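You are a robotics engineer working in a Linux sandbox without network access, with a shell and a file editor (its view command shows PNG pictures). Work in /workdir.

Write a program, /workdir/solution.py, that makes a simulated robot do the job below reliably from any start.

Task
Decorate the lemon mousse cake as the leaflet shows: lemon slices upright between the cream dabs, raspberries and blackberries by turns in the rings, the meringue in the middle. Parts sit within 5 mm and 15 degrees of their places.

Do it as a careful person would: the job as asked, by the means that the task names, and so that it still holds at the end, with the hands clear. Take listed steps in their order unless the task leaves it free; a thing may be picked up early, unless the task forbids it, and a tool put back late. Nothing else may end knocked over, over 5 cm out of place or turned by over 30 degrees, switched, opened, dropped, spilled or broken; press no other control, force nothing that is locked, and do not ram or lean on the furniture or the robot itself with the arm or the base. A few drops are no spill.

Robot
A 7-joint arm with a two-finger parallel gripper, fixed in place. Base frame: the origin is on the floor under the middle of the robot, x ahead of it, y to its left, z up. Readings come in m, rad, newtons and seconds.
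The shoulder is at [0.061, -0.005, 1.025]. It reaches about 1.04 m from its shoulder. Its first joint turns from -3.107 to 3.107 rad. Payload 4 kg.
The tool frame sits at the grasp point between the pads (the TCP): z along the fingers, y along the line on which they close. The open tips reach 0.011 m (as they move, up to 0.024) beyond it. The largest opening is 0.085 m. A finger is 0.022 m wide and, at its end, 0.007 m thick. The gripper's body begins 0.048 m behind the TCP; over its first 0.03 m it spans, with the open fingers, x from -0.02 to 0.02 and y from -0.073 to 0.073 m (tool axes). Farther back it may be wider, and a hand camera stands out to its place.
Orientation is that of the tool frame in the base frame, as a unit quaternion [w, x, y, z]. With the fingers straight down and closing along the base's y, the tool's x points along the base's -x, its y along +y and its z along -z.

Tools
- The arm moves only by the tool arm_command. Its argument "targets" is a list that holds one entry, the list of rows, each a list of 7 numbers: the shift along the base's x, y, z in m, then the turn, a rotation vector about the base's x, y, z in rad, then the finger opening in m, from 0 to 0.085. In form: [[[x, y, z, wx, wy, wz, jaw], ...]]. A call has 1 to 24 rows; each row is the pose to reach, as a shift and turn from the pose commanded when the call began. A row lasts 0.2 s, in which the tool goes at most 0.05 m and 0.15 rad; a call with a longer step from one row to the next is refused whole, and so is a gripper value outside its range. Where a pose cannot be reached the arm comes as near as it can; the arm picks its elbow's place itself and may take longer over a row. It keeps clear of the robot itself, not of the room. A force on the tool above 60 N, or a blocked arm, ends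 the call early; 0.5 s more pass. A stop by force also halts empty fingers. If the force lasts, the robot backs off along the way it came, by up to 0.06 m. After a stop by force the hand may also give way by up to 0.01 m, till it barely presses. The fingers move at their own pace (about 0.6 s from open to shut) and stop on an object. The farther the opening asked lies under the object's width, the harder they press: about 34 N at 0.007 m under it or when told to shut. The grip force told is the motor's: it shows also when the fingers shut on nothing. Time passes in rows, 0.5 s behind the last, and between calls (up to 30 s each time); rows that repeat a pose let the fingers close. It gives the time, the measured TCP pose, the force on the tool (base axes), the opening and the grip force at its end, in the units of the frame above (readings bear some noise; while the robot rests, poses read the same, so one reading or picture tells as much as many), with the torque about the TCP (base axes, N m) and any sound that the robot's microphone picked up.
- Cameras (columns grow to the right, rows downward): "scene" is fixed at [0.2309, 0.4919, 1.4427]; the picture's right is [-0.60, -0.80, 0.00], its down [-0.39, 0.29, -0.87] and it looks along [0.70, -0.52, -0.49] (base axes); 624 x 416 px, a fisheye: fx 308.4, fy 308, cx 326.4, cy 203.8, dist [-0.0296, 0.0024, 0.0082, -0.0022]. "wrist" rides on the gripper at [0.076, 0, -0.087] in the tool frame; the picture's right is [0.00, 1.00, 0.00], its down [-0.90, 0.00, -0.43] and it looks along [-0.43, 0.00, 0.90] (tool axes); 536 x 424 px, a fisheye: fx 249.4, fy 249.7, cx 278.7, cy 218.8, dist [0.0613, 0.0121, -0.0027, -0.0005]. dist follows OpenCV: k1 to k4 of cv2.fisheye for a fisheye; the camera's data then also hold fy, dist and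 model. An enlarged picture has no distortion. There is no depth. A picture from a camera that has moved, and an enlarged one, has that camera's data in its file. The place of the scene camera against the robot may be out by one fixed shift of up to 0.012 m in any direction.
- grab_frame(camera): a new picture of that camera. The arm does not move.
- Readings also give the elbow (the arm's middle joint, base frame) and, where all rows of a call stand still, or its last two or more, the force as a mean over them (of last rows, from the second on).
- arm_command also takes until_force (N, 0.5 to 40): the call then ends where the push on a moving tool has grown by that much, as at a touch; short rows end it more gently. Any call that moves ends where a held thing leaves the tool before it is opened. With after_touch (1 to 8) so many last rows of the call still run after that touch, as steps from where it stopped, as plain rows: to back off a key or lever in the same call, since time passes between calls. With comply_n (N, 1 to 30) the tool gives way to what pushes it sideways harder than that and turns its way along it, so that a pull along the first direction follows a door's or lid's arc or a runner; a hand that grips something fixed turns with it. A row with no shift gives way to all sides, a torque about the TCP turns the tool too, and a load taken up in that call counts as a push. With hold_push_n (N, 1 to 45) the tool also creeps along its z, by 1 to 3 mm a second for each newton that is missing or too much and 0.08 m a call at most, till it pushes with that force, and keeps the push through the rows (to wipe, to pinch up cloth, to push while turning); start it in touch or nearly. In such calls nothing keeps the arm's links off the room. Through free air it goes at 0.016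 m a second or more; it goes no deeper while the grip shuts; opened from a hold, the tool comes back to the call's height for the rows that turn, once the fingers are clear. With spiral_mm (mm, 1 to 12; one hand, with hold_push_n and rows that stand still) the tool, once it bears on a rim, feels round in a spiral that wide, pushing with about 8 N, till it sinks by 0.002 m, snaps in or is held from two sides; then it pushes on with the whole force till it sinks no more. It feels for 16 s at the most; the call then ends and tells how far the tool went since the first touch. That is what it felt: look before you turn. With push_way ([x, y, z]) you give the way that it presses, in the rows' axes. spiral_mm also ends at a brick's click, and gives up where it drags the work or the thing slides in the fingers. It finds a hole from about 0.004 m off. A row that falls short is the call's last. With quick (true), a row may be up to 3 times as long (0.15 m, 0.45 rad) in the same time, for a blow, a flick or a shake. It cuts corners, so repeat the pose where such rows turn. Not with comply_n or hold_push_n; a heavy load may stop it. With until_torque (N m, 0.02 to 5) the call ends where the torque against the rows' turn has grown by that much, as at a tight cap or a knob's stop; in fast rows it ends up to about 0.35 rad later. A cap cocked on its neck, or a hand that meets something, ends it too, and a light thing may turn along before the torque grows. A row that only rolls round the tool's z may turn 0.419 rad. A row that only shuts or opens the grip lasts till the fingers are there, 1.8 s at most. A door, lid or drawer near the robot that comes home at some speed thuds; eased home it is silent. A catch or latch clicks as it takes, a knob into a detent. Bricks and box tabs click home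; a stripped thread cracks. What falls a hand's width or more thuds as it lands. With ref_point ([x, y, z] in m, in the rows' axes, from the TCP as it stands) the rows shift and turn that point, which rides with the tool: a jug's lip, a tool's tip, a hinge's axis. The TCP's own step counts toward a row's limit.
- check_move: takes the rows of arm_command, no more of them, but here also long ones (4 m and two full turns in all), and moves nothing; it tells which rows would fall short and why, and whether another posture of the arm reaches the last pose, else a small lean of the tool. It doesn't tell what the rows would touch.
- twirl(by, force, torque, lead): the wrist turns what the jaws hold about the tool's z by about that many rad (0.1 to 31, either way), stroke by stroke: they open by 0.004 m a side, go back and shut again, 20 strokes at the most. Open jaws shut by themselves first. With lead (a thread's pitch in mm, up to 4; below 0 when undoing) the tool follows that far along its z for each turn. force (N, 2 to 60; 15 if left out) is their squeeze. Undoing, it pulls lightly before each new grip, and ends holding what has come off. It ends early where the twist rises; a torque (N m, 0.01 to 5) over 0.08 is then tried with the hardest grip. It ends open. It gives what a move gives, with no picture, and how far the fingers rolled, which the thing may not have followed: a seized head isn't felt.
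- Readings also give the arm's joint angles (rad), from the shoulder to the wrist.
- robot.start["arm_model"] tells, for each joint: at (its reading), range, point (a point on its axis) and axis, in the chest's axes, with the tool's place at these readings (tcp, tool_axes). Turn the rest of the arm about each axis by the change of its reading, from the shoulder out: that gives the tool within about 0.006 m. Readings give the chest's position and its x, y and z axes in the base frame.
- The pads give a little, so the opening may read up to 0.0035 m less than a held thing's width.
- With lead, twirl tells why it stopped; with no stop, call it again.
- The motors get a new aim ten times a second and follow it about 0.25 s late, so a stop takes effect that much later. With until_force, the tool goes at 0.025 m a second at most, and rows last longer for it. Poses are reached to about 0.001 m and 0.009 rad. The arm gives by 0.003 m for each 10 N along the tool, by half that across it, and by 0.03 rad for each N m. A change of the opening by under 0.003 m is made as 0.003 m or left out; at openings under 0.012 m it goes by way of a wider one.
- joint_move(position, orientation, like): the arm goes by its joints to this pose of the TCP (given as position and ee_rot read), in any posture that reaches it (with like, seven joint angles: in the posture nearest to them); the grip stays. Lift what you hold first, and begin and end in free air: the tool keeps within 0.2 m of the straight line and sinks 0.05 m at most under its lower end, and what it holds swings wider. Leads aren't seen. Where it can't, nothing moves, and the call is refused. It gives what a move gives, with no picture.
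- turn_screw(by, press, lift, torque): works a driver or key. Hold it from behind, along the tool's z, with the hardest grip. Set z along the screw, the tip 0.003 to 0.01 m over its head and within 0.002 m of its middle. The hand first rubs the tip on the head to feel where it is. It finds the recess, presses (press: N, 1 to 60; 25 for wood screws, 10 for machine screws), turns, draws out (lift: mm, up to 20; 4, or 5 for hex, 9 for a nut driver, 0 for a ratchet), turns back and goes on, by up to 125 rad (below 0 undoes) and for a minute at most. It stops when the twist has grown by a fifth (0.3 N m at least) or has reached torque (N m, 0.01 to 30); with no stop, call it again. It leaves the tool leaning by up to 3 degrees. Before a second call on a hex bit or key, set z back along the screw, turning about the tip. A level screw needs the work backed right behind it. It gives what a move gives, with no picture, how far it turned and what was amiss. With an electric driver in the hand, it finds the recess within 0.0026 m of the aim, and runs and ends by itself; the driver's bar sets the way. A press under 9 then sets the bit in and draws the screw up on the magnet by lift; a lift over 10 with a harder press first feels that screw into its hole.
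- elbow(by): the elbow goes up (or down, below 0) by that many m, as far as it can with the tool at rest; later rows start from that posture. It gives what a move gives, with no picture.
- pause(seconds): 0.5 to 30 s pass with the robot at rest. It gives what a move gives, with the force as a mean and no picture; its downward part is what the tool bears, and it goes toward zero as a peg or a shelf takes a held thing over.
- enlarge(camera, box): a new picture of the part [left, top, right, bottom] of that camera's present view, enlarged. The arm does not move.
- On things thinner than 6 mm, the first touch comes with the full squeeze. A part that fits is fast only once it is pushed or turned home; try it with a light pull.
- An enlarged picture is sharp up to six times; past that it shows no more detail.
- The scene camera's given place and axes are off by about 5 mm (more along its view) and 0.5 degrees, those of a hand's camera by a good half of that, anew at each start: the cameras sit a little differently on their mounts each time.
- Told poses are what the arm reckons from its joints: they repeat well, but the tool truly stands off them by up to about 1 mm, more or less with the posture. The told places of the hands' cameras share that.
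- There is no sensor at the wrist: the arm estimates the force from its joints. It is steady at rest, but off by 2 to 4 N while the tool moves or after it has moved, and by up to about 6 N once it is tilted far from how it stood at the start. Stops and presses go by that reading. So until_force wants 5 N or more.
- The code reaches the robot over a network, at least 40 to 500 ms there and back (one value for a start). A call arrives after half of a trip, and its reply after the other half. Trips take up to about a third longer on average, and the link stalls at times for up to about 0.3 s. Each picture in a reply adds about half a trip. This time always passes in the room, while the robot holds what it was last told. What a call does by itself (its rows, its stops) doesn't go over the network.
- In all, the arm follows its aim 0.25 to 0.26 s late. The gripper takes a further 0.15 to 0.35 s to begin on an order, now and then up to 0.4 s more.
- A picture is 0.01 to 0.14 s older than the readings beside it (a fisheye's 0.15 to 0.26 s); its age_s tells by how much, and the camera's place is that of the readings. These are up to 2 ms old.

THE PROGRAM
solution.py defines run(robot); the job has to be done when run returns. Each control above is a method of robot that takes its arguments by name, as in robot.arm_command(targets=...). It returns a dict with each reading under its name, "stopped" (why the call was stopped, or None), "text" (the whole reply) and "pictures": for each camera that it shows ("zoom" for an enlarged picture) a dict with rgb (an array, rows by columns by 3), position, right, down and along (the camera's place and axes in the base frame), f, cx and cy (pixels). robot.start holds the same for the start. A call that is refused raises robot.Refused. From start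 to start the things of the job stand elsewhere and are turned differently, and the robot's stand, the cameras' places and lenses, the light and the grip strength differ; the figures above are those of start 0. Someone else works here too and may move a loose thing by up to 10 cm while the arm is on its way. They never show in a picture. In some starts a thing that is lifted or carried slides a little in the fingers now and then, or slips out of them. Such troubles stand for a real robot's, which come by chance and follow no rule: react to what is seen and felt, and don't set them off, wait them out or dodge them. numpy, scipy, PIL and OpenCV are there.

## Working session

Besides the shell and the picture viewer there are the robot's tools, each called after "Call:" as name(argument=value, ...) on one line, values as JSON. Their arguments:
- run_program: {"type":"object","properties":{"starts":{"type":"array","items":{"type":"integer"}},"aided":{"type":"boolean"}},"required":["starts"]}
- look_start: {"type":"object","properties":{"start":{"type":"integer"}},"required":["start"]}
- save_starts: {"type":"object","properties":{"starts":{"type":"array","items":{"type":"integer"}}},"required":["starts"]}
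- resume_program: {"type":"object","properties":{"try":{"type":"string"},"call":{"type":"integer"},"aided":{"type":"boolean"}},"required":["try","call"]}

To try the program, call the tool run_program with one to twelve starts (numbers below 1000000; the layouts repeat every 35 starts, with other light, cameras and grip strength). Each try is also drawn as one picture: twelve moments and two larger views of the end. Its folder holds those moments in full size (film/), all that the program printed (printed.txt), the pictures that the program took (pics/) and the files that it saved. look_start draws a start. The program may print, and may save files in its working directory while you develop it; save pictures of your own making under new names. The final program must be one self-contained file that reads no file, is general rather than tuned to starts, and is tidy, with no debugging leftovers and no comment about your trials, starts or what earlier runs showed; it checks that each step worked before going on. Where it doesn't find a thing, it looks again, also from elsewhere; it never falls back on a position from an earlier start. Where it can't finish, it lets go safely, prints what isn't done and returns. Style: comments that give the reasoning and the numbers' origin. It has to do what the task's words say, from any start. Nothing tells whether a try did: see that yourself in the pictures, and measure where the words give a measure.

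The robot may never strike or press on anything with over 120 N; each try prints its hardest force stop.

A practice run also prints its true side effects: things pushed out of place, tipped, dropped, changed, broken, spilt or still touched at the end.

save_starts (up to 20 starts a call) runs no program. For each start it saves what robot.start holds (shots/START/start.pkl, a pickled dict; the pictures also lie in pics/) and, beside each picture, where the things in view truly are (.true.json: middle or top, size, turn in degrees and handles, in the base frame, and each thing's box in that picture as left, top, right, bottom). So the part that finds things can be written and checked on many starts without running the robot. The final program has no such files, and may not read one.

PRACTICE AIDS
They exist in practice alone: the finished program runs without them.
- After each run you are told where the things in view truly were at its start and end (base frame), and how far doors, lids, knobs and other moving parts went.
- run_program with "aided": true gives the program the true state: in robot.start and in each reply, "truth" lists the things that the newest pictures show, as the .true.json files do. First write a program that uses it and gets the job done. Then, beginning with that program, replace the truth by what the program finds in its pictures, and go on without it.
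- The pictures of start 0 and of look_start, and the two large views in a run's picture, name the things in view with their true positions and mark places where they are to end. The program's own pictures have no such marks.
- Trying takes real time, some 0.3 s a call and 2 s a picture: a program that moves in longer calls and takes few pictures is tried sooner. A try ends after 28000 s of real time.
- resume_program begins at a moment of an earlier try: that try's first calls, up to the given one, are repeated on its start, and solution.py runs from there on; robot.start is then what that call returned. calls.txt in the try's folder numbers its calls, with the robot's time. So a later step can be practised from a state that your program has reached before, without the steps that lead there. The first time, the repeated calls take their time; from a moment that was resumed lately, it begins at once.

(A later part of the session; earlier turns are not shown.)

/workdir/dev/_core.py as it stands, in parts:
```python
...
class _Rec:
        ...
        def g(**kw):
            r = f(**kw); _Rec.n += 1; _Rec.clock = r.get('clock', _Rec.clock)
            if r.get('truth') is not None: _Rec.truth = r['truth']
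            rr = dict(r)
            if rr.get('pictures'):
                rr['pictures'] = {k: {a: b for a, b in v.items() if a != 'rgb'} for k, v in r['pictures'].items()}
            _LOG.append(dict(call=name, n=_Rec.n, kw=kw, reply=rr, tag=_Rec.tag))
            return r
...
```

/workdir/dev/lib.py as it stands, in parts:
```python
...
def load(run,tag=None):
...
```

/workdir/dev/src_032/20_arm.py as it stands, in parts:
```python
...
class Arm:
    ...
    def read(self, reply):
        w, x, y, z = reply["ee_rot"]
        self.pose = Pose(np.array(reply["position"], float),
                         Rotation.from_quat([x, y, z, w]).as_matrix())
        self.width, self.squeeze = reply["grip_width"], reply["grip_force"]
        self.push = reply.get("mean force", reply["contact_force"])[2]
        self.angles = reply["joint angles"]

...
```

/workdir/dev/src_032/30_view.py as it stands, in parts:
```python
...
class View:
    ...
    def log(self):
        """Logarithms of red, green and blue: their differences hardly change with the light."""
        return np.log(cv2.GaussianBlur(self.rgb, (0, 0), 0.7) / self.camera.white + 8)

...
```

View /workdir/dev/a.png

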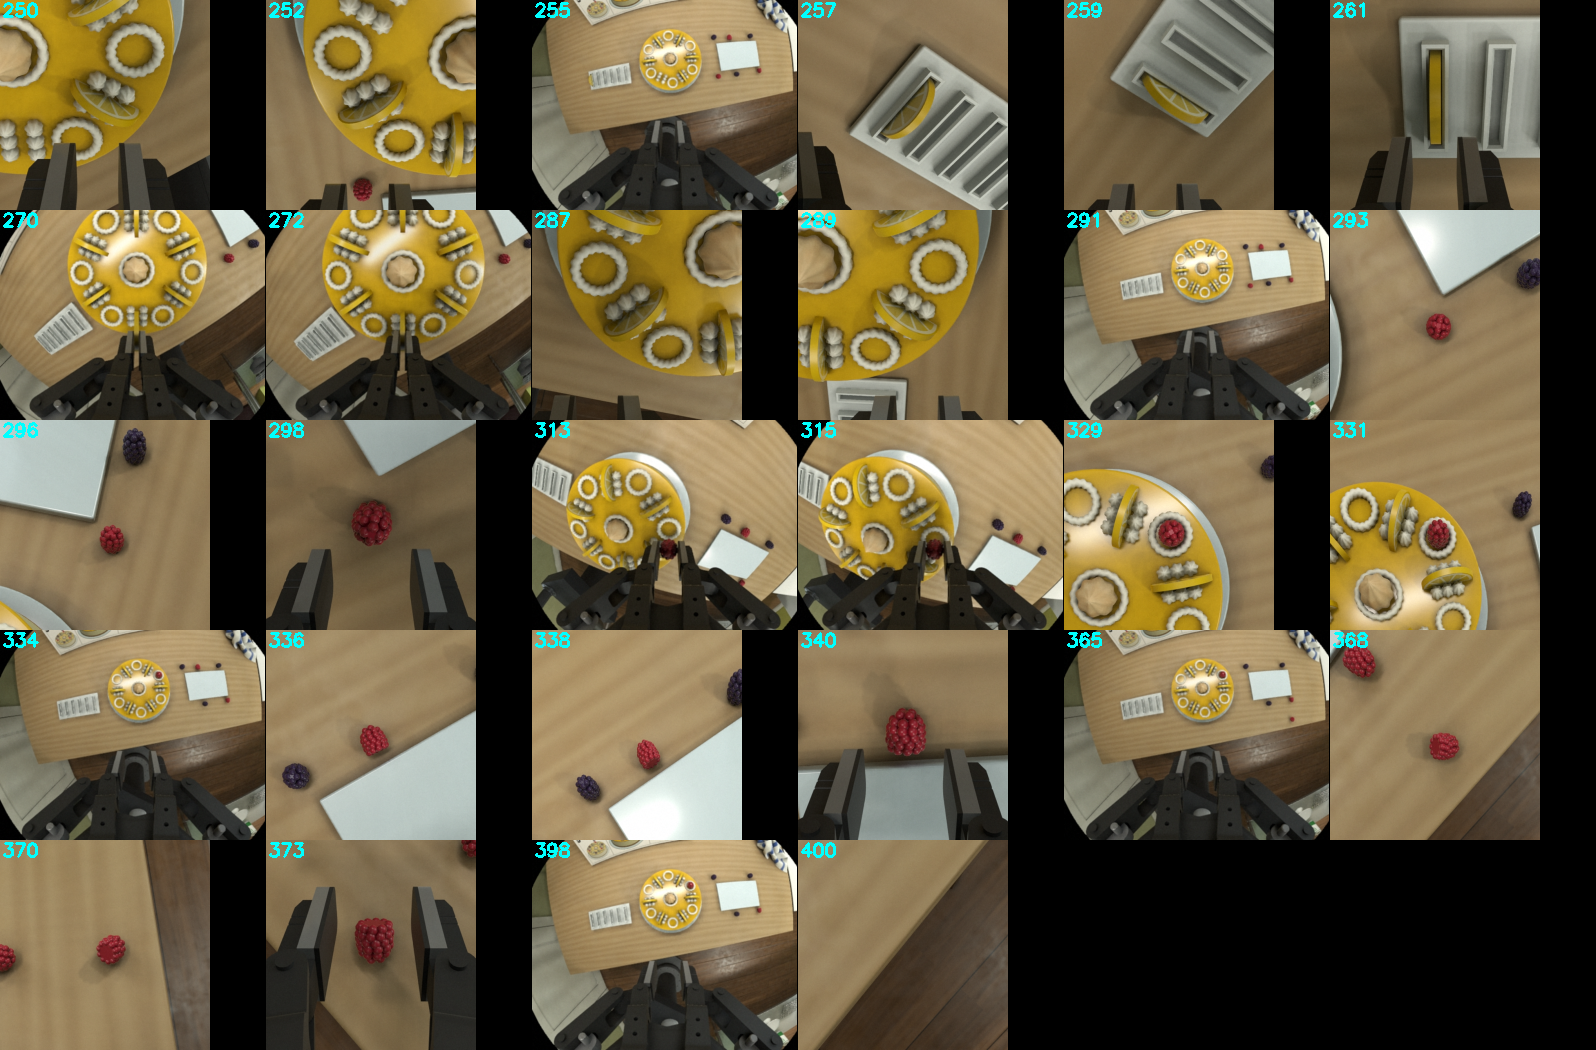

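```bash
cd /workdir/dev && cat > t_aside.py <<'E'
import glob,pickle,re,numpy as np
from scipy.spatial.transform import Rotation
for r in sorted(glob.glob('/workdir/runs/0[12][5-9]*')):
    try: L=pickle.load(open(r+'/log.pkl','rb')); O=open(r+'/out.txt').read().split('\n')
    except: continue
    T=[(e['n'],e['reply']['truth']) for e in L if e['reply'].get('truth')]
    for i,l in enumerate(O):
        m=re.match(r'\[(\d+) \d+\] aside \[([^\]]*)\] tilt (\S+)',l)
        if not m: continue
        cl=[x for x in O[:i] if re.search(r'\] close 0\.01',x) or re.search(r'\] close 0\.0[^1]',x)][-1]
        if 'close 0.01' not in cl: continue
        pu=next((x for x in O[i:i+4] if 'pushes' in x),None)
        if not pu: continue
        n=int(pu[1:].split()[0]); p=np.array(m.group(2).split(),float)
        def near(t): 
            B=[x for x in t if 'berry' in x['name'] and 'board' not in x['name']]
            return min(B,key=lambda x:np.linalg.norm(x['centre']-p)) if B else None
        before=near([t for k,t in T if k<=n][-1]); after=[near(t) for k,t in T if n+2<k<=n+10]; after=[a for a in after if a]
        if not after: continue
        a=after[-1]; g=[x for x in O[:i] if '] grasp' in x][-1]; loc=[x for x in O[:i] if 'lifted' in x][-1]
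        print(r[14:],n,before['name'][:4],'plan',round(float(m.group(3))),'true',before['tilt'],'z%.0f'%((before['foot_top_z'][0]-.74)*1e3),'-> t',a['tilt'],'rolled %.0f'%(np.linalg.norm((np.array(a['centre'])-before['centre'])[:2])*1e3),'| lean',g.split('lean')[-1][:4],'lifted t',loc.split('t')[-1])
E
./py t_aside.py | sort -k5,5n -k7,7n | cut -c1-100
```

```text
018_start12 464 blac plan 0 true 0 z1 -> t 0 rolled 2 | lean  0.0 lifted t 0
018_start12 494 blac plan 0 true 0 z1 -> t 0 rolled 1 | lean  0.0 lifted t 0
018_start12 522 blac plan 0 true 0 z1 -> t 0 rolled 0 | lean  0.0 lifted t 0
018_start12 555 blac plan 0 true 0 z1 -> t 0 rolled 0 | lean  0.0 lifted t 0
018_start12 584 blac plan 0 true 0 z0 -> t 0 rolled 0 | lean  0.0 lifted t 0
018_start12 612 blac plan 0 true 0 z1 -> t 0 rolled 0 | lean  0.0 lifted t 0
018_start15 311 rasp plan 0 true 0 z0 -> t 0 rolled 0 | lean  13. lifted t 0
018_start15 375 rasp plan 0 true 0 z0 -> t 0 rolled 0 | lean  14. lifted t 0
018_start16 322 rasp plan 0 true 0 z1 -> t 0 rolled 0 | lean  12. lifted t 0
018_start16 471 blac plan 0 true 0 z1 -> t 0 rolled 1 | lean  0.0 lifted t 0
018_start16 499 blac plan 0 true 0 z0 -> t 0 rolled 0 | lean  0.0 lifted t 0
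018_start16 532 blac plan 0 true 0 z0 -> t 0 rolled 0 | lean  0.0 lifted t 0
018_start16 560 blac plan 0 true 0 z1 -> t 0 rolled 0 | lean  0.0 lifted t 0
018_start16 588 blac plan 0 true 0 z1 -> t 0 rolled 1 | lean  0.0 lifted t 0
018_start16 616 blac plan 0 true 0 z0 -> t 0 rolled 0 | lean  0.0 lifted t 0
018_start18 353 rasp plan 0 true 0 z0 -> t 0 rolled 1 | lean  12. lifted t 0
018_start25 450 rasp plan 0 true 0 z1 -> t 0 rolled 1 | lean  24. lifted t 0
018_start3 356 rasp plan 0 true 0 z0 -> t 0 rolled 0 | lean  24. lifted t 0
018_start7 495 blac plan 0 true 0 z0 -> t 0 rolled 0 | lean  18. lifted t 0
018_start8 354 rasp plan 0 true 0 z0 -> t 0 rolled 1 | lean  24. lifted t 0
018_start8 577 blac plan 0 true 0 z0 -> t 0 rolled 0 | lean  0.0 lifted t 0
018_start8 605 blac plan 0 true 0 z1 -> t 0 rolled 0 | lean  0.0 lifted t 0
019_start7 556 rasp plan 0 true 0 z0 -> t 0 rolled 0 | lean  6.0 lifted t 0
019_start7 934 rasp plan 0 true 0 z0 -> t 0 rolled 0 | lean  18. lifted t 0
028_start37 585 blac plan 0 true 1 z1 -> t 0 rolled 1 | lean  55. lifted t 90
019_start7 625 rasp plan 0 true 2 z0 -> t 0 rolled 0 | lean  6.7 lifted t 1
028_start38 850 blac plan 0 true 2 z1 -> t 0 rolled 2 | lean  46. lifted t 90
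029_start45 436 rasp plan 0 true 6 z0 -> t 0 rolled 1 | lean  59. lifted t 90
018_start19 386 rasp plan 0 true 8 z-1 -> t 0 rolled 1 | lean  12. lifted t 0
019_start7 490 rasp plan 0 true 9 z-1 -> t 0 rolled 2 | lean  6.9 lifted t 0
025_start20 457 rasp plan 0 true 28 z-3 -> t 0 rolled 8 | lean  22. lifted t 0
029_start47 720 blac plan 11 true 2 z3 -> t 0 rolled 2 | lean  58. lifted t 90
029_start46 633 blac plan 11 true 3 z2 -> t 0 rolled 1 | lean  39. lifted t 85
028_start39 600 blac plan 11 true 6 z1 -> t 0 rolled 1 | lean  47. lifted t 90
018_start10 325 rasp plan 11 true 7 z4 -> t 0 rolled 0 | lean  28. lifted t 90
025_start22 475 rasp plan 11 true 7 z3 -> t 0 rolled 1 | lean  40. lifted t 90
018_start25 385 rasp plan 11 true 8 z1 -> t 0 rolled 3 | lean  39. lifted t 90
029_start45 543 rasp plan 11 true 8 z2 -> t 0 rolled 1 | lean  27. lifted t 90
019_start25 405 rasp plan 11 true 9 z1 -> t 0 rolled 2 | lean  44. lifted t 90
029_start44 759 blac plan 11 true 9 z1 -> t 0 rolled 3 | lean  38. lifted t 90
028_start40 483 blac plan 11 true 10 z1 -> t 0 rolled 4 | lean  43. lifted t 90
025_start26 503 blac plan 11 true 11 z1 -> t 0 rolled 2 | lean  43. lifted t 90
018_start3 531 blac plan 11 true 12 z0 -> t 0 rolled 4 | lean  40. lifted t 90
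018_start14 512 blac plan 11 true 13 z0 -> t 0 rolled 4 | lean  46. lifted t 90
025_start24 284 rasp plan 11 true 13 z-1 -> t 0 rolled 3 | lean  46. lifted t 90
028_start42 502 rasp plan 11 true 13 z1 -> t 0 rolled 4 | lean  47. lifted t 90
029_start46 563 blac plan 11 true 13 z-1 -> t 0 rolled 5 | lean  46. lifted t 90
018_start19 556 blac plan 11 true 15 z0 -> t 0 rolled 6 | lean  38. lifted t 90
019_start8 506 blac plan 23 true 18 z0 -> t 0 rolled 9 | lean  22. lifted t 90
018_start14 385 rasp plan 23 true 19 z0 -> t 0 rolled 6 | lean  39. lifted t 90
018_start14 581 blac plan 23 true 19 z0 -> t 0 rolled 6 | lean  21. lifted t 90
029_start47 392 rasp plan 23 true 20 z-1 -> t 0 rolled 6 | lean  20. lifted t 90
018_start12 360 rasp plan 23 true 21 z0 -> t 0 rolled 7 | lean  20. lifted t 90
028_start40 550 blac plan 23 true 21 z0 -> t 0 rolled 9 | lean  20. lifted t 90
029_start43 712 blac plan 23 true 21 z-1 -> t 0 rolled 7 | lean  59. lifted t 118
025_start26 363 rasp plan 23 true 23 z1 -> t 0 rolled 7 | lean  19. lifted t 90
018_start19 277 rasp plan 23 true 24 z1 -> t 0 rolled 10 | lean  23. lifted t 90
019_start7 776 blac plan 23 true 25 z-2 -> t 0 rolled 9 | lean  17. lifted t 90
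025_start24 348 rasp plan 23 true 25 z0 -> t 0 rolled 10 | lean  9.8 lifted t 90
028_start42 602 blac plan 23 true 25 z-1 -> t 0 rolled 12 | lean  26. lifted t 90
029_start47 585 blac plan 23 true 25 z0 -> t 0 rolled 11 | lean  21. lifted t 90
018_start8 548 blac plan 23 true 26 z1 -> t 0 rolled 10 | lean  43. lifted t 118
019_start7 421 rasp plan 23 true 26 z0 -> t 0 rolled 8 | lean  59. lifted t 123
018_start7 431 blac plan 23 true 27 z1 -> t 0 rolled 7 | lean  14. lifted t 90
029_start44 605 rasp plan 23 true 27 z1 -> t 0 rolled 9 | lean  40. lifted t 122
029_start46 359 rasp plan 23 true 27 z1 -> t 0 rolled 14 | lean  14. lifted t 96
028_start37 417 rasp plan 23 true 28 z0 -> t 0 rolled 10 | lean  16. lifted t 90
018_start14 357 rasp plan 90 true 86 z-2 -> t 90 rolled 0 | lean  14. lifted t 90
028_start39 571 blac plan 90 true 86 z-4 -> t 90 rolled 0 | lean  20. lifted t 90
018_start14 484 blac plan 90 true 87 z-4 -> t 90 rolled 0 | lean  2.7 lifted t 90
018_start19 521 blac plan 90 true 87 z-4 -> t 90 rolled 1 | lean  21. lifted t 90
019_start7 390 rasp plan 90 true 87 z-1 -> t 122 rolled 8 | lean  15. lifted t 90
028_start38 820 blac plan 90 true 87 z-4 -> t 90 rolled 1 | lean  14. lifted t 90
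018_start3 502 blac plan 90 true 88 z-4 -> t 90 rolled 1 | lean  14. lifted t 90
018_start8 456 blac plan 90 true 88 z-2 -> t 118 rolled 6 | lean  5.6 lifted t 118
018_start8 519 blac plan 90 true 88 z0 -> t 118 rolled 6 | lean  26. lifted t 116
025_start26 469 blac plan 90 true 88 z-2 -> t 90 rolled 1 | lean  3.0 lifted t 90
028_start37 554 blac plan 90 true 88 z-2 -> t 90 rolled 0 | lean  4.3 lifted t 90
029_start43 683 blac plan 90 true 88 z-3 -> t 118 rolled 5 | lean  6.5 lifted t 118
018_start8 485 blac plan 90 true 89 z-3 -> t 118 rolled 7 | lean  14. lifted t 118
019_start8 477 blac plan 90 true 89 z-3 -> t 90 rolled 1 | lean  11. lifted t 118
029_start45 406 rasp plan 90 true 89 z-1 -> t 90 rolled 0 | lean  14. lifted t 122
029_start47 690 blac plan 90 true 89 z-2 -> t 90 rolled 0 | lean  27. lifted t 90
018_start25 355 rasp plan 90 true 90 z-2 -> t 90 rolled 1 | lean  12. lifted t 122
028_start42 470 rasp plan 90 true 90 z-3 -> t 90 rolled 4 | lean  18. lifted t 91
025_start22 445 rasp plan 90 true 93 z-3 -> t 90 rolled 1 | lean  12. lifted t 122
019_start25 376 rasp plan 90 true 94 z-4 -> t 90 rolled 1 | lean  13. lifted t 122
```

```bash
cd /workdir/dev; ls; wc -l src/*.py; grep -n "spots" src/*.py
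```

```text
_core.py
a.png
b.png
base.py
berries.pkl
brief.py
build.sh
collect.py
drops.py
e1.py
e2.py
e3.py
e4.py
e5.py
e6.py
ed.py
final.sh
harness.py
judge.py
lib.py
lint.py
m.py
m_scene.png
m_wrist.png
mont.py
mounts.pkl
mset.pkl
py
qbase.py
score.py
slides.py
src
src_018
src_022
src_025
src_028
src_031
src_032
t1.py
t2.py
t_aside.py
t_cake.py
t_cal.py
t_chain.py
t_chg.py
t_cmd.py
t_cnt.py
t_dist.py
t_dist2.py
t_f.py
t_f2.py
t_face.py
t_find.py
t_h.py
t_hand.py
t_hov.py
t_hov2.py
t_insp.py
t_insp2.py
t_insp3.py
t_insp4.py
t_insp5.py
t_leaf.py
t_m.py
t_mer.py
t_mer2.py
t_ms.py
t_mset.py
t_p.py
t_plan.py
t_prof.py
t_push.py
t_s.py
t_side.py
t_side2.py
t_slip.py
t_t.py
t_tip.py
t_v.py
t_x.py
tab.py
x_drop.py
x_drop2.py
x_drop3.py
x_drop4.py
x_drop5.py
x_drop6.py
x_drop7.py
x_touch.py
    14 src/00_doc.py
    91 src/10_base.py
   201 src/20_arm.py
   131 src/30_view.py
    64 src/40_edges.py
   161 src/50_cake.py
   284 src/60_parts.py
   185 src/65_faces.py
   368 src/70_table.py
   225 src/80_plan.py
   443 src/90_job.py
  2167 total
src/70_table.py:132:        self.spots = np.zeros((0, 3))  # bare table to set a part down on
src/70_table.py:194:        """Takes the board, the rack, the leaflet, the loose parts and bare spots from a view."""
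src/70_table.py:210:        self.spots = plan.points[::14, ::14][(bare & handy)[::14, ::14]]
src/80_plan.py:130:        for spot, way in product(self.world.spots, around(12)):
src/80_plan.py:197:                cost = 300 * graze + 20 * gap(world.spots, end).min(initial=0.2) + self.whim()
```

```bash
cd /workdir/dev; cat src/70_table.py
```

```text
# ------------------------------------------------------------------ the table

BOARD, RACK = (0.190, 0.110), (0.190, 0.080)
SHELF = 0.008  # the board's top and the floor of the rack's pockets, over the table
CELL = 0.003
ROUGH = 0.018  # how far a guess from one distant view may be off; the slices stand 31 mm apart


def disc(diameter):
    cells = int(diameter / CELL) | 1
    return cv2.getStructuringElement(cv2.MORPH_ELLIPSE, (cells, cells))


def slab(pose, size, grow=0.0):
    """The corners of a board or rack whose frame lies in the middle of its underside."""
    x, y = size[0] / 2 + grow, size[1] / 2 + grow
    return pose(np.array([[a, b, z] for z in (0, SHELF)
                          for a, b in ((x, y), (-x, y), (-x, -y), (x, -y))]))


def corner_distance(u, v):
    """The distance from the quarter plane where u and v are below 0; within it, it is negative."""
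    return np.hypot(np.maximum(u, 0), np.maximum(v, 0)) + np.minimum(np.maximum(u, v), 0)


def fit_slab(view, pose, size):
    """The board or rack moved onto the edges between white and wood that the view shows."""
    for reach in (0.008, 0.005, 0.003):
        points, normals = hull_outline(view, slab(pose, size), 0.004)
        offsets, fall = find_edges(view, -view.warm, points, normals, reach)
        pose = pose.nudged(robust_step(
            lever_rows(points, normals, pose.p), offsets, view.shows(points) * (fall > 0.1),
            0.001, np.array([0.01, 0.01, 0, 0, 0, 0.1])))
    return pose


class TablePlan:
    """A picture redrawn as a plan of the table top round the cake, its cells sorted by colour."""

    def __init__(self, view, cake):
        self.view, self.z = view, cake.p[2] - CAKE_HEIGHT
        self.middle = cake.p - CAKE_HEIGHT * UP
        ticks = np.arange(-220, 221) * CELL
        x, y = np.meshgrid(cake.p[0] + ticks, cake.p[1] + ticks)
        self.points = np.dstack([x, y, np.full_like(x, self.z)])
        pixels = view.project(self.points + SHELF / 2 * UP)
        spokes = level(around(36))
        self.cake = self.behind(cake(np.vstack([(PLATE_RADIUS + 0.005) * spokes - 0.068 * UP,
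                                                (CAKE_RADIUS + 0.003) * spokes,
                                                0.092 * spokes + 0.025 * UP])))
        seen = (view.sample(view.free, pixels) > 0.99) & ~self.cake
        warm, yellow, purple, light = (view.sample(image, pixels) for image in (
            view.warm, view.yellow, view.purple, view.log[..., 1].copy()))
        # Most of what lies round the cake is bare wood. The floor is wood too, but far darker.
        bare = seen & (gap(self.points, cake.p) < 0.4) & (warm > 0.2)
        if not bare.any():
            raise Trouble("the table is not in view")
        plain = seen & (light > np.median(light[bare]) - 0.6) & (purple < 0.1)
        self.white = plain & (warm < 0.35 * np.median(warm[bare]))
        self.yellow = seen & (yellow > 0.45)
        self.wood = plain & ~self.white & ~self.yellow

    def cells(self, points):
        return np.int32(np.round((points - self.points[0, 0])[..., :2] / CELL))

    def behind(self, points):
        """The cells that a convex body covers in the picture."""
        mask = np.zeros(self.points.shape[:2], np.uint8)
        shadow = self.view.on_level(self.view.project(points), self.z + SHELF / 2)
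        return cv2.fillConvexPoly(mask, cv2.convexHull(self.cells(shadow)), 1) > 0

    def find_slab(self, size):
        """A rectangle of this size that is white within and wood without, on all four sides."""
        signed = np.float32(self.white) - self.wood
        middle = (len(signed) // 2,) * 2
        best, pose = 0.3, None
        for yaw in around(72)[:36]:
            spin = cv2.getRotationMatrix2D(middle, np.degrees(yaw), 1)
            turned = cv2.warpAffine(signed, spin, signed.shape)
            sides = []
            for axis, across, along in ((1, *size), (0, *size[::-1])):
                window = (3, int(along / CELL))
                band = cv2.blur(turned, window if axis else window[::-1])
                for sign in (1, -1):
                    inner, outer = (sign * round(across / 2 / CELL + k) for k in (-2.5, 2.5))
                    sides.append((np.roll(band, inner, axis) - np.roll(band, outer, axis)) / 2)
            _, score, _, cell = cv2.minMaxLoc(np.min(sides, 0) + 0.1 * (np.mean(sides, 0) - 1))
            if score > best:
                cell = cv2.invertAffineTransform(spin) @ [*cell, 1]
                best, pose = score, Pose(self.points[0, 0] + [*cell * CELL, 0], turn(yaw * UP))
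        return pose and fit_slab(self.view, pose, size)

    def find_leaflet(self, taken, shoulder):
        """The foot of a big white sheet with yellow pictures: its middle, with y to the back."""
        sheet = cv2.morphologyEx(np.uint8((self.white | self.yellow) & ~taken), cv2.MORPH_CLOSE,
                                 disc(0.015))
        sheet = cv2.morphologyEx(np.uint8(ndimage.binary_fill_holes(sheet)), cv2.MORPH_OPEN,
                                 disc(0.02))
        count, labels = cv2.connectedComponents(sheet)
        white, yellow = (np.bincount(labels[mask], minlength=count) * CELL ** 2
                         for mask in (self.white, self.yellow))
        prints = np.minimum(white / 4, yellow)[1:]
        if count < 2 or prints.max() < 0.002:
            return None
        outline = cv2.findContours(np.uint8(labels == 1 + prints.argmax()), cv2.RETR_EXTERNAL,
                                   cv2.CHAIN_APPROX_NONE)[0][0]
        u, v = cv2.approxPolyDP(outline, 0.015 / CELL, True)[:, 0].T
        corners = self.points[v, u]
        # The foot is 0.42 m long and faces the robot; other white things may adjoin the sheet.
        sides = [(a, b) for a, b in zip(corners, np.roll(corners, 1, 0))
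                 if 0.3 < gap(a, b) < 0.46 and abs(unit(b - a) @ unit(a + b - 2 * shoulder)) < 0.5]
        return cheapest((gap((a + b) / 2, self.middle), Pose((a + b) / 2, turn(
            heading((b - a) * np.cross(b - a, a - shoulder)[2]) * UP))) for a, b in sides)[1]

    def open_top(self, taken):
        """The cells where parts may lie: the wood and all that it surrounds, such as the board."""
        top = cv2.morphologyEx(np.uint8(self.wood | taken), cv2.MORPH_OPEN, disc(0.02))
        labels = cv2.connectedComponents(top)[1]
        top = np.uint8(labels == labels[len(labels) // 2, len(labels) // 2])
        return ndimage.binary_fill_holes(cv2.morphologyEx(top, cv2.MORPH_CLOSE, disc(0.05)))


class World:
    """What is known of the things on the table."""

    def __init__(self, cake, shoulder):
        self.cake, self.shoulder = cake, shoulder
        self.board = self.rack = self.leaflet = None
        self.loose = []   # the parts that are not placed; each look from above begins anew
        self.strays = []  # those that such a look may miss: on the cake, or just set down
        self.placed = []  # the PLACES that have been seen filled
        self.spots = np.zeros((0, 3))  # bare table to set a part down on
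        self.plan = self.top = None    # the last TablePlan, and its cells where parts may lie

    @property
    def table(self):
        return self.cake.p[2] - CAKE_HEIGHT

    @property
    def decoration(self):
        return [place.moved(self.cake) for place in self.placed]

    def floor(self, points):
        return np.where(gap(points, self.cake.p) < CAKE_RADIUS - 0.004, self.cake.p[2], self.table)

    def on_cake(self, part):
        return part.middle[2] > self.cake.p[2]

    def on_board(self, part):
        return bool(self.board) and all(2 * np.abs(self.board.inverse()(part.middle)[:2]) < BOARD)

    def on_top(self, point):
        """Whether the point is over the table, rather than over the floor or the leaflet."""
        u, v = np.clip(self.plan.cells(point), 0, len(self.top) - 1)
        return self.top[v, u]

    def is_placed(self, part):
        return any(part.kind is other.kind and apart(part, other) < 0.012
                   for other in self.decoration)

    def forget(self, part, within=0.004):
        """Takes the part off the lists, with all others that lie within that distance of it."""
        for parts in (self.loose, self.strays):
            parts[:] = [other for other in parts
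                        if other.kind is not part.kind or gap(part.middle, other.middle) > within]

    def note(self, parts):
        """Enters parts that have been measured, in place of the rough guesses at them."""
        for part in parts:
            self.forget(part, ROUGH)
        for part in parts:
            if not self.is_placed(part):
                filled = [place for place in PLACES if sits(part, place.moved(self.cake))]
                self.placed += filled
                if not filled:
                    (self.strays if self.on_cake(part) else self.loose).append(part)

    def track_cake(self, view):
        """Follows the cake in this view; tells whether it was seen."""
        cake = fit_cake(view, self.cake)
        if cake is None or gap(cake.p, self.cake.p) > 0.003:
            found = find_cake(view)
            if found is None or abs(found.p[2] - self.cake.p[2]) > 0.01:
                return False
            # The cake looks the same every 60 degrees: take it to have turned the least.
            yaw = wrap(6 * (heading(found.R[:, 0]) - heading(self.cake.R[:, 0]))) / 6
            cake = Pose(np.r_[found.p[:2], self.cake.p[2]], turn(yaw * UP) @ self.cake.R)
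        self.strays = [part.moved(cake * self.cake.inverse()) if self.on_cake(part) else part
                       for part in self.strays]
        self.cake = cake
        return True

    def read_table(self, view):
        """Takes the board, the rack, the leaflet, the loose parts and bare spots from a view."""
        plan = TablePlan(view, self.cake)
        self.board = plan.find_slab(BOARD) or self.board
        self.rack = plan.find_slab(RACK) or self.rack
        taken = plan.cake.copy()
        for pose, size in ((self.board, BOARD), (self.rack, RACK)):
            if pose:
                taken |= plan.behind(slab(pose, size, 0.006))
        self.leaflet = plan.find_leaflet(taken, self.shoulder) or self.leaflet
        top = plan.open_top(taken)
        if self.leaflet:  # the parts in its pictures are not to be had
            x, y, _ = self.leaflet.inverse()(plan.points).T.swapaxes(1, 2)
            top &= (y < 0) | (np.abs(x) > 0.21 + y)
        bare = cv2.erode(np.uint8(plan.wood & top & ~taken), disc(0.08)) > 0
        handy = np.abs(gap(plan.points, self.shoulder) - 0.52) < 0.16
        self.plan, self.top = plan, top
        self.spots = plan.points[::14, ::14][(bare & handy)[::14, ::14]]

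        self.loose = []
        # From straight above, a standing slice shows little more than 6 mm by 6 mm of colour.
        for kind, least, most in ((MERINGUE, 0.015, 0.045), (SLICE, 0.006, 0.07),
                                  (RASPBERRY, 0.008, 0.045), (BLACKBERRY, 0.008, 0.045)):
            mask = colour_mask(view, kind)
            if kind is MERINGUE:  # it has the colour of the wood
                mask = mask & self.board_top(view)
            for patch in blobs(view, mask, plan.middle, 0, least / 2):
                part = self.guess(view, patch, kind)
                u, v = np.clip(plan.cells(view.on_level(patch.mean(0), plan.z)), 0, len(top) - 1)
                if (top[v, u] and least < np.sqrt(len(patch)) / view.scale(part.middle) < most
                        and not (kind is SLICE and plan.cake[v, u]) and not self.is_placed(part)):
                    self.loose.append(part)

    def guess(self, view, patch, kind):
        """A rough pose for the part that a patch shows: upright, along the patch's length."""
        points = view.on_level(patch, self.cake.p[2] + 0.012)
        if gap(points.mean(0), self.cake.p) > CAKE_RADIUS:
            points = view.on_level(patch, self.table + SHELF / 2 + kind.middle[2])
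        length = np.linalg.eigh(np.cov(points.T))[1][:, 2]
        return Part(kind, Pose(points.mean(0) - kind.middle, turn(heading(length) * UP)))

    def changes(self, before, after, kind):
        """Guesses at a part where two views from the same place differ, and no known part lies."""
        if np.linalg.norm(before.eye.p - after.eye.p) > 0.01:
            return []
        v, u = np.indices(after.free.shape)
        pixels = before.project(after.on_level(np.dstack([u, v]), self.table + CAKE_HEIGHT / 2))
        old = before.sample(before.log, pixels)
        new = after.log - np.median((after.log - old)[after.free > 0], 0)
        # The views match to a pixel, and their grain stays under 0.08.
        near = np.ones((3, 3))
        change = np.maximum(new - cv2.dilate(old, near), cv2.erode(old, near) - new).max(2)
        mask = (change > 0.1) & (before.sample(before.free, pixels) > 0.99)
        guesses = (self.guess(after, patch, kind)
                   for patch in blobs(after, mask, self.cake.p, 0.012, 0.007))
        return [guess for guess in guesses if self.on_top(guess.middle)
                and all(gap(guess.middle, part.middle) > 0.012 for part in self.loose)]

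    def board_top(self, view):
        """The pixels that show the board's top, less a rim of 3 mm."""
        mask = np.zeros(view.free.shape, np.uint8)
        if self.board:
            corners = slab(self.board, BOARD, -0.003)[4:]
            rim = np.linspace(corners, np.roll(corners, 1, 0), 8)[::-1].swapaxes(0, 1)
            cv2.fillPoly(mask, [np.int32(view.project(rim.reshape(-1, 3)).round())], 1)
        return mask > 0

    def blocks(self):
        """All that the hand must miss, as upright blocks with rounded corners.

        A row holds x, y, heading, half length, half width, rounding and the top's height.
        """
        cake, table = self.cake, self.table
        rows = [(*cake.p[:2], 0, 0, 0, CAKE_RADIUS, cake.p[2]),
                (*cake.p[:2], 0, 0, 0, PLATE_RADIUS, table + 0.014)]
        for middle, radius in RINGS:
            rows.append((*cake(middle)[:2], 0, 0, 0, radius + CREAM_RADIUS, cake.p[2] + 0.006))
        for way in around(6) + heading(cake.R[:, 0]):  # two rows of dabs, 19 mm apart
            rows.append((*(cake.p + SLOT_ORBIT * level(way))[:2], way, 0.012, 0.010, 0.005,
                         cake.p[2] + DAB_HEIGHT))
        for pose, size in ((self.board, BOARD), (self.rack, RACK)):
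            if pose:
                rows.append((*pose.p[:2], heading(pose.R[:, 0]), size[0] / 2, size[1] / 2, 0,
                             table + SHELF))
        for x in (np.arange(6) - 2.5) * 0.031 if self.rack else ():  # its pockets, 13 by 58 mm
            rows.append((*self.rack(x * level(0.0))[:2], heading(self.rack.R[:, 0]), 0.006, 0.028,
                         0.002, table + 2 * SHELF))
        # The leaflet, 0.42 m wide, leans back by 1 in 2 up to 0.27 m: here a flight of steps.
        for front in np.arange(0, 0.13, 0.02) if self.leaflet else ():
            rows.append((*self.leaflet(np.array([0, (front + 0.2) / 2, 0]))[:2],
                         heading(self.leaflet.R[:, 0]), 0.23, (0.2 - front) / 2, 0.003,
                         table + 2 * front + 0.04))
        for part in self.loose + self.strays + self.decoration:
            top, middle = part.points[:, 2].max(), part.middle
            if part.kind is SLICE:
                (x, y), size, angle = cv2.minAreaRect(np.float32(part.points[:, :2]))
                rows.append((x, y, np.radians(angle), size[0] / 2, size[1] / 2, 0, top))
            else:
                rows.append((*middle[:2], 0, 0, 0, gap(part.points, middle).max(), top))
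        return np.array(rows)

    def clearance(self, points, blocks):
        """The least distance from the points to the blocks and the table, up to 30 mm."""
        least = min(points[:, 2].min() - self.table, 0.03)
        reach = np.hypot(blocks[:, 3], blocks[:, 4]) + blocks[:, 5] + 0.03
        outside = np.maximum(points.min(0)[:2] - blocks[:, :2], blocks[:, :2] - points.max(0)[:2])
        for x, y, way, length, width, rounding, top in blocks[outside.max(1) < reach]:
            low = points[points[:, 2] < top + least]
            if len(low):
                dx, dy = low[:, 0] - x, low[:, 1] - y
                u = np.abs(dx * np.cos(way) + dy * np.sin(way)) - length
                v = np.abs(dy * np.cos(way) - dx * np.sin(way)) - width
                least = min(least, corner_distance(corner_distance(u, v) - rounding,
                                                   low[:, 2] - top).min())
        return least

    def stood(self, part):
        """The part upright on the table, a shelf or the cake, or None if it is far from that.

        Two views tell a height to 2 mm, and the tops are 8 mm apart. They tell a berry's lean to
        0.25 rad, but one that has fallen lies at 1.2 rad or more.
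        """
        foot = part.middle - part.kind.middle
        rise = min(np.array([self.table, self.table + SHELF, self.cake.p[2]]) - foot[2], key=abs)
        if abs(rise) < (0.006 if self.on_cake(part) else 0.004) and part.tilt < 0.45:
            return Part(part.kind, Pose(foot + rise * UP, turn(heading(part.pose.R[:, 0]) * UP)))
        return None

    def slices(self, views, centre, radius, expected=()):
        """The slices round a point, from the lines on their faces."""
        found = find_slices(views, centre, radius, self.floor, expected)
        for k, part in enumerate(found):
            if part.tilt < 0.12 and (stood := self.stood(part)):
                found[k], _ = fit_face(views, stood, (0.003, 0.003, 0), (0, 0, 0.1))
            else:  # a grip on one that lies flat needs its height over the table to 1 mm
                sunk = max(self.table - part.points[:, 2].min(), 0)
                found[k] = Part(SLICE, part.pose.shifted(sunk * UP))
            say('slice', found[k].pose.p, 'tilt', round(np.degrees(part.tilt)), found[k].upright, err(found[k]))  #DBG
        return found

    def outline(self, views, part, reach):
        """The part's tangent planes. Off the cake, only edges tell the meringue from the wood."""
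        by_edges = part.kind is MERINGUE and not self.on_cake(part)
        return np.vstack([edge_planes(view, part, reach) if by_edges else patch_planes(view, part)
                          for view in views])

    def locate(self, guess, views):
        """The pose of the round part near this guess, from its outlines in two views."""
        kind = guess.kind
        part = Part(kind, Pose(guess.middle - kind.middle, np.eye(3)))
        # The meringue's outline is much the same either way up, so it is first taken as upright:
        # if it has fallen over, that puts it 14 mm too high.
        for reach in (0.008, 0.004, 0.002) if kind is MERINGUE else ():
            planes = self.outline(views, part, reach)
            part, misfit = fit_planes(planes, part, [0.01] * 3, [0] * 3)
            if reach == 0.002: say('   upright z', (part.pose.p[2] - self.floor(part.pose.p)) * 1e3, misfit * 1e3)  #DBG
        if kind is MERINGUE and not self.on_cake(guess):
            # Only the white board shows its edges so clearly that this fit can be trusted.
            if not (self.on_board(part) and self.stood(part) and misfit < 0.0012):
                part = trace_meringue(views, guess.middle, (self.table, self.table + SHELF))
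                planes = self.outline(views, part, 0.002)
                _, misfit = fit_planes(planes, part, [0] * 3, [0] * 3)
        elif kind is not MERINGUE or not self.stood(part):
            planes = self.outline(views, part, None)
            part, misfit = search_planes(planes, kind)
        say('   raw tilt', kind.name, round(np.degrees(part.tilt)), err(part))  #DBG
        if stood := self.stood(part):
            part, misfit = fit_planes(planes, stood, [0.01, 0.01, 0], [0, 0, 0])
        say('locate', kind.name, part.pose.p, 'tilt', round(np.degrees(part.tilt)), 'misfit', misfit * 1e3, len(planes), err(part))  #DBG
        # A true fit is within 0.7 mm as a rule; the meringue's patch on the cake is more ragged.
        ragged = kind is MERINGUE and self.on_cake(part)
        if len(planes) < 30 or misfit > (0.0017 if ragged else 0.0012):
            raise Trouble(f"what lies there has not the shape of a {kind.name}")
        # Of its like turns, take the one with a level x.
        return Part(kind, Pose(part.pose.p, tilted(part.tilt, heading(part.axis) + np.pi / 2)))
```

```bash
cd /workdir/dev; cat src/80_plan.py
```

```text
# ------------------------------------------------------------------ planning

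HOVER = 0.04   # the last stretch down to a part or a place, and the first one up from it
STROKE = 0.07  # a push that takes a slice from the middle of the rack to beyond its side


def backed_off(hand, by):
    """The hand raised in the plane of its pads, so that they slide off a part without a push."""
    closing = hand.R[:, 1]
    return hand.shifted(by * unit(UP - closing[2] * closing))


@lru_cache
def spins(kind):
    """The turns about its own axis after which a part is the same to hand and eye."""
    return [Pose(np.zeros(3), turn(way * UP)) for way in around(2 if kind is SLICE else 24)]


@lru_cache
def holds(kind):
    """The ways to hold a kind of part, as (cost, the part in the tool frame), cheapest first."""
    options = []
    for grip, pitch in product(kind.grips, np.radians(np.arange(-126, 127, 6))):
        bites = enumerate(grip.bites)
        for rotation, (rank, bite), along in product(grip.turns, bites, grip.alongs):
            R = tool_axes(0.0, pitch).T @ turn(rotation)
            pose = Pose([along, 0, tip_depth(grip.width) - bite] - grip.waist * R[:, 2], R)
            cost = grip.cost + 0.5 * abs(pitch) + 0.08 * rank ** 2 + 40 * abs(along)
            options.append((cost, Part(kind, pose, grip)))
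    return sorted(options, key=lambda option: option[0])


class Planner:
    """Chooses poses of the hand that the arm reaches with ease and that keep clear of things.

    Costs are in about the same measure as Arm.strain: 1 is awkward, 0.1 hardly matters.
    """

    def __init__(self, arm, camera, world):
        self.arm, self.camera, self.world = arm, camera, world
        self.troubles = 0  # in a row; the more there are, the more unlike the last the next try is
        self.detours = 0   # how often parts have been set aside since one was last placed
        self.random = np.random.default_rng(0)

    def whim(self):
        return 0.3 * np.clip(self.troubles - 1, 0, 3) * self.random.random()

    def room(self, hand, blocks, openings=None):
        """The hand's distance from things, with the fingers at these openings or as they are."""
        points = hand_points(*openings or [round(self.arm.opening, 3)])
        return self.world.clearance(hand(points), blocks)

    def viewpoint(self, target, eyes, swings=(0, 0.5, -0.5, 1, -1), back=0.2):
        """A pose with the camera at one of the eyes, which are (cost, point) pairs.

        The target should show about back rad from the tool's axis, towards the fingers: these
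        come into the picture at 0.58 rad, and its far border is at -0.43 rad.
        """
        blocks, options = self.world.blocks(), []
        for cost, eye in eyes:
            sight = target + np.outer(np.linspace(0.055, 0.2, 20), unit(eye - target))
            cost += self.whim() + 4 * (self.world.clearance(sight, blocks) < 0.005)
            for swing, pitch in product(swings, np.arange(-0.2, 0.7, 0.1)):
                R = tool_axes(heading(eye - self.arm.shoulder) + swing, pitch)
                x, y, z = (target - eye) @ R
                hand = Pose(eye - R @ self.camera.mount.p, R)
                if -0.2 < np.arctan2(-x, z) < 0.48 and abs(np.arctan2(y, z)) < 0.6:
                    options.append((cost + self.arm.strain(hand) + 0.1 * abs(swing)
                                    + 0.4 * abs(np.arctan2(-x, z) - back)
                                    + 0.4 * abs(np.arctan2(y, z)), hand))
        for cost, hand in sorted(options, key=lambda option: option[0]):
            if cost < np.inf and self.room(hand, blocks) > 0.025:
                return hand
        raise Trouble("there is no place to look from")

    def route(self, goal, held=None):
        """The lowest path up, across and down that keeps 15 mm from things, or what its ends keep.

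        It crosses above the cake's height everywhere, as the cake may be moved meanwhile.
        """
        points, blocks = hand_points(round(self.arm.opening, 3)), self.world.blocks()
        if held:
            points = np.vstack([points, held.points])

        def room(hand):
            return self.world.clearance(hand(points), blocks)

        wanted = min(0.015, room(self.arm.aim) - 0.001, room(goal) - 0.001)
        for height in self.world.cake.p[2] + np.arange(0.07, 0.36, 0.02):
            if all(room(hand) > wanted for hand in self.arm.path(goal, height, step=0.015)):
                return self.arm.path(goal, height, step=0.03 if held else 0.04)
        raise Trouble("there is no clear way")

    def best_hand(self, options, openings, blocks, bound=np.inf):
        """Of (cost, hand) pairs for taking or letting go, the best one below bound."""
        rated = []
        for cost, hand in options:
            # A hand that leans over 60 degrees, or 37 sideways, lies on the table with its bulk.
            if cost < bound and hand.R[2, 2] < -0.5 and abs(hand.R[2, 1]) < 0.6:
                rated.append((cost + abs(hand.R[2, 1]) + self.arm.strain(hand) + self.whim(), hand))
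        # The tips touch a table 0.9 mm later than the model has it, so 0 still leaves room.
        least = 0 if self.troubles < 3 else -0.001
        best = bound, None
        for cost, hand in sorted(rated, key=lambda option: option[0]):
            if cost >= best[0]:
                break
            below = self.room(hand, blocks, openings)
            if below > least and self.arm.strain(backed_off(hand, HOVER)) < np.inf:
                beside = min(self.room(backed_off(hand, by), blocks, openings)
                             for by in (0.006, HOVER))
                if beside > least + 0.001:
                    cost += 50 * max(0, 0.003 - below) + 100 * max(0, 0.006 - beside)
                    best = cheapest([best, (cost + 3 * (below < 0), hand)])
        return best if best[1] else (np.inf, None)

    def onto_cake(self, held, place, blocks, bound=np.inf):
        """The best hand for letting the held part go over its place."""
        goal = self.world.cake * place.pose
        return self.best_hand(
            [(60 * (drop - DROPS[0]), (goal * spin).shifted(drop * UP) * held.pose.inverse())
             for spin, drop in product(spins(held.kind), DROPS)],
            (held.grip.width, held.grip.free), blocks, bound)

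    def sites(self, near, blocks):
        """Frames on bare table as (cost, further cost if a part lies there along y, frame).

        To stand up a part that lies, the hand has to lean over its top by 50 degrees.
        """
        sites = []
        for spot, way in product(self.world.spots, around(12)):
            hand = Pose(spot + 0.035 * UP, tool_axes(way - QUARTER, 0.9))  # 13 mm above its grip
            later = self.arm.strain(hand)
            if later == np.inf or self.room(hand, blocks, (0.06,)) < 0.013:
                later = 5
            sites.append((0.5 * gap(spot, near), later, Pose(spot, turn(way * UP))))
        return sites

    def onto_table(self, held, sites, blocks, bound=np.inf):
        """The best hand for standing the held part on the table, or else for laying it there."""
        if held.kind is SLICE:
            rests = [(0, np.eye(3)), *((3, tilted(-QUARTER, 0.0) @ s.R) for s in spins(SLICE))]
        else:
            # A berry rights itself from up to 40 degrees (its foot's radius over its middle's
            # height). Tipping it this way brings the hand nearer to the plumb line.
            spin = turn(-heading(np.sign(held.axis[0]) * held.pose.R[1]) * UP)
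            rests = [(cost, tilted(-lean, 0.0) @ spin)
                     for cost, lean in ((0, 0), (0.15, 0.2), (0.4, 0.4), (3, QUARTER))]
        options, openings = [], (held.grip.width, held.grip.free)
        for cost, R in rests:
            hand = Pose(-(held.kind.body @ R.T)[:, 2].min() * UP, R) * held.pose.inverse()
            drop = max(DROPS[0], 0.001 - hand(hand_points(*openings))[:, 2].min())
            if drop <= held.grip.fall:
                hand = hand.shifted(drop * UP)
                options += [(cost + 60 * drop + far + later * (cost > 1), frame * hand)
                            for far, later, frame in sites]
        return self.best_hand(options, openings, blocks, bound)

    def grasp(self, part, place):
        """The hand at the part, its grip, and whether the part can go straight to its place."""
        blocks, sites = self.world.blocks(), None
        # By way of the table the part can be taken anew, but that is a second chance to drop it.
        anew = 10.0
        for cost, held in holds(part.kind):
            if cost < anew:
                anew = min(anew, cost + self.onto_cake(held, place, blocks, anew - cost)[0])
        ways = [(False, anew + 0.15 + self.detours)]
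        # The lean of a round part that has fallen is known too roughly for the straight way.
        if part.upright or part.kind is SLICE:
            ways.insert(0, (True, 0))
        best = np.inf, None
        for (direct, detour), (cost, held) in product(ways, holds(part.kind)):
            if detour + cost < best[0]:
                take, hand = self.best_hand(
                    [(detour + cost, part.pose * spin * held.pose.inverse())
                     for spin in spins(part.kind)],
                    (held.grip.wide, held.grip.width), blocks, best[0])
                if hand and direct:
                    leave, _ = self.onto_cake(held, place, blocks, best[0] - take)
                elif hand:
                    sites = sites or self.sites(part.middle, blocks)
                    leave, _ = self.onto_table(held, sites, blocks, best[0] - take)
                if hand:
                    best = cheapest([best, (take + leave, (hand, held.grip, direct))])
        if best[1]: say('grasp', best[1][2], 'grip', part.kind.grips.index(best[1][1]), 'cost', best[0], 'anew', anew, 'held', (best[1][0].inverse() * part.pose).p * 1e3, 'lean', np.degrees(angle_between(best[1][0].R[:, 2], -UP)))  #DBG
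        return best[1]

    def push(self, part):
        """The two ends of a level stroke with which shut fingers push the part into the open."""
        world, blocks, options = self.world, self.world.blocks(), []
        ways = around(24) + heading(part.pose.R[:, 0])
        for way in np.r_[ways, around(2) + heading(world.rack.R[:, 1])] if world.rack else ways:
            end = part.middle + STROKE * level(way)
            track = np.vstack(np.linspace(part.points, part.points + end - part.middle, 12))
            # It may slide along what it touches. One that is shut in a pocket is 5.5 mm deep.
            graze = -world.clearance(track, blocks)
            if graze < 0.0042 and world.on_top(2 * end - part.middle):
                cost = 300 * graze + 20 * gap(world.spots, end).min(initial=0.2) + self.whim()
                options += [(cost + 0.5 * pitch + 50 * abs(aside), way, yaw, pitch, aside)
                            for yaw, pitch, aside in product(around(4), (0, 0.35, 0.7),
                                                             mm(0, 3, -3, 6, -6))]
        fingertips = hand_points(0.0)[hand_points(0.0)[:, 2] > 0]
        best = np.inf, None
        for cost, way, yaw, pitch, aside in sorted(options):
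            # In this frame the stroke goes along x, and the fingertips begin 4 mm behind the part.
            frame = Pose(np.r_[part.middle[:2], world.table], turn(way * UP))
            body, R = frame.inverse()(part.points), tool_axes(yaw, pitch)
            x, y, z = R @ fingertips.T
            lowest = z < z.min() + 0.001
            start = [body[:, 0].min() - x.max() - 0.004, aside - y[lowest].mean(), -z.min()]
            for height in np.arange(0.0015, body[:, 2].max(), 0.0015):
                hand = Pose(start + height * UP, R)
                stroke = [frame * hand.shifted([by, 0, 0]) for by in np.linspace(0, STROKE, 8)]
                # How much of the part, in square mm as seen along the stroke, the fingertips meet.
                met = cv2.intersectConvexConvex(*(cv2.convexHull(np.float32(points[:, 1:] * 1000))
                                                  for points in (body, hand(fingertips))))[0]
                ends = stroke[0], stroke[-1]
                total = cost + 100 * height + max(0, 2 - met / 40) + sum(map(self.arm.strain, ends))
                if met < 8 or total >= best[0]:
                    break
                if all(self.room(pose, blocks, (0.0,)) > 0.001 for pose in stroke):
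                    best = total, ends
                    info = np.degrees([way, yaw, pitch]), aside, height, met  #DBG
        if best[1]: say('push', best[0], *info)  #DBG
        return best[1]
```

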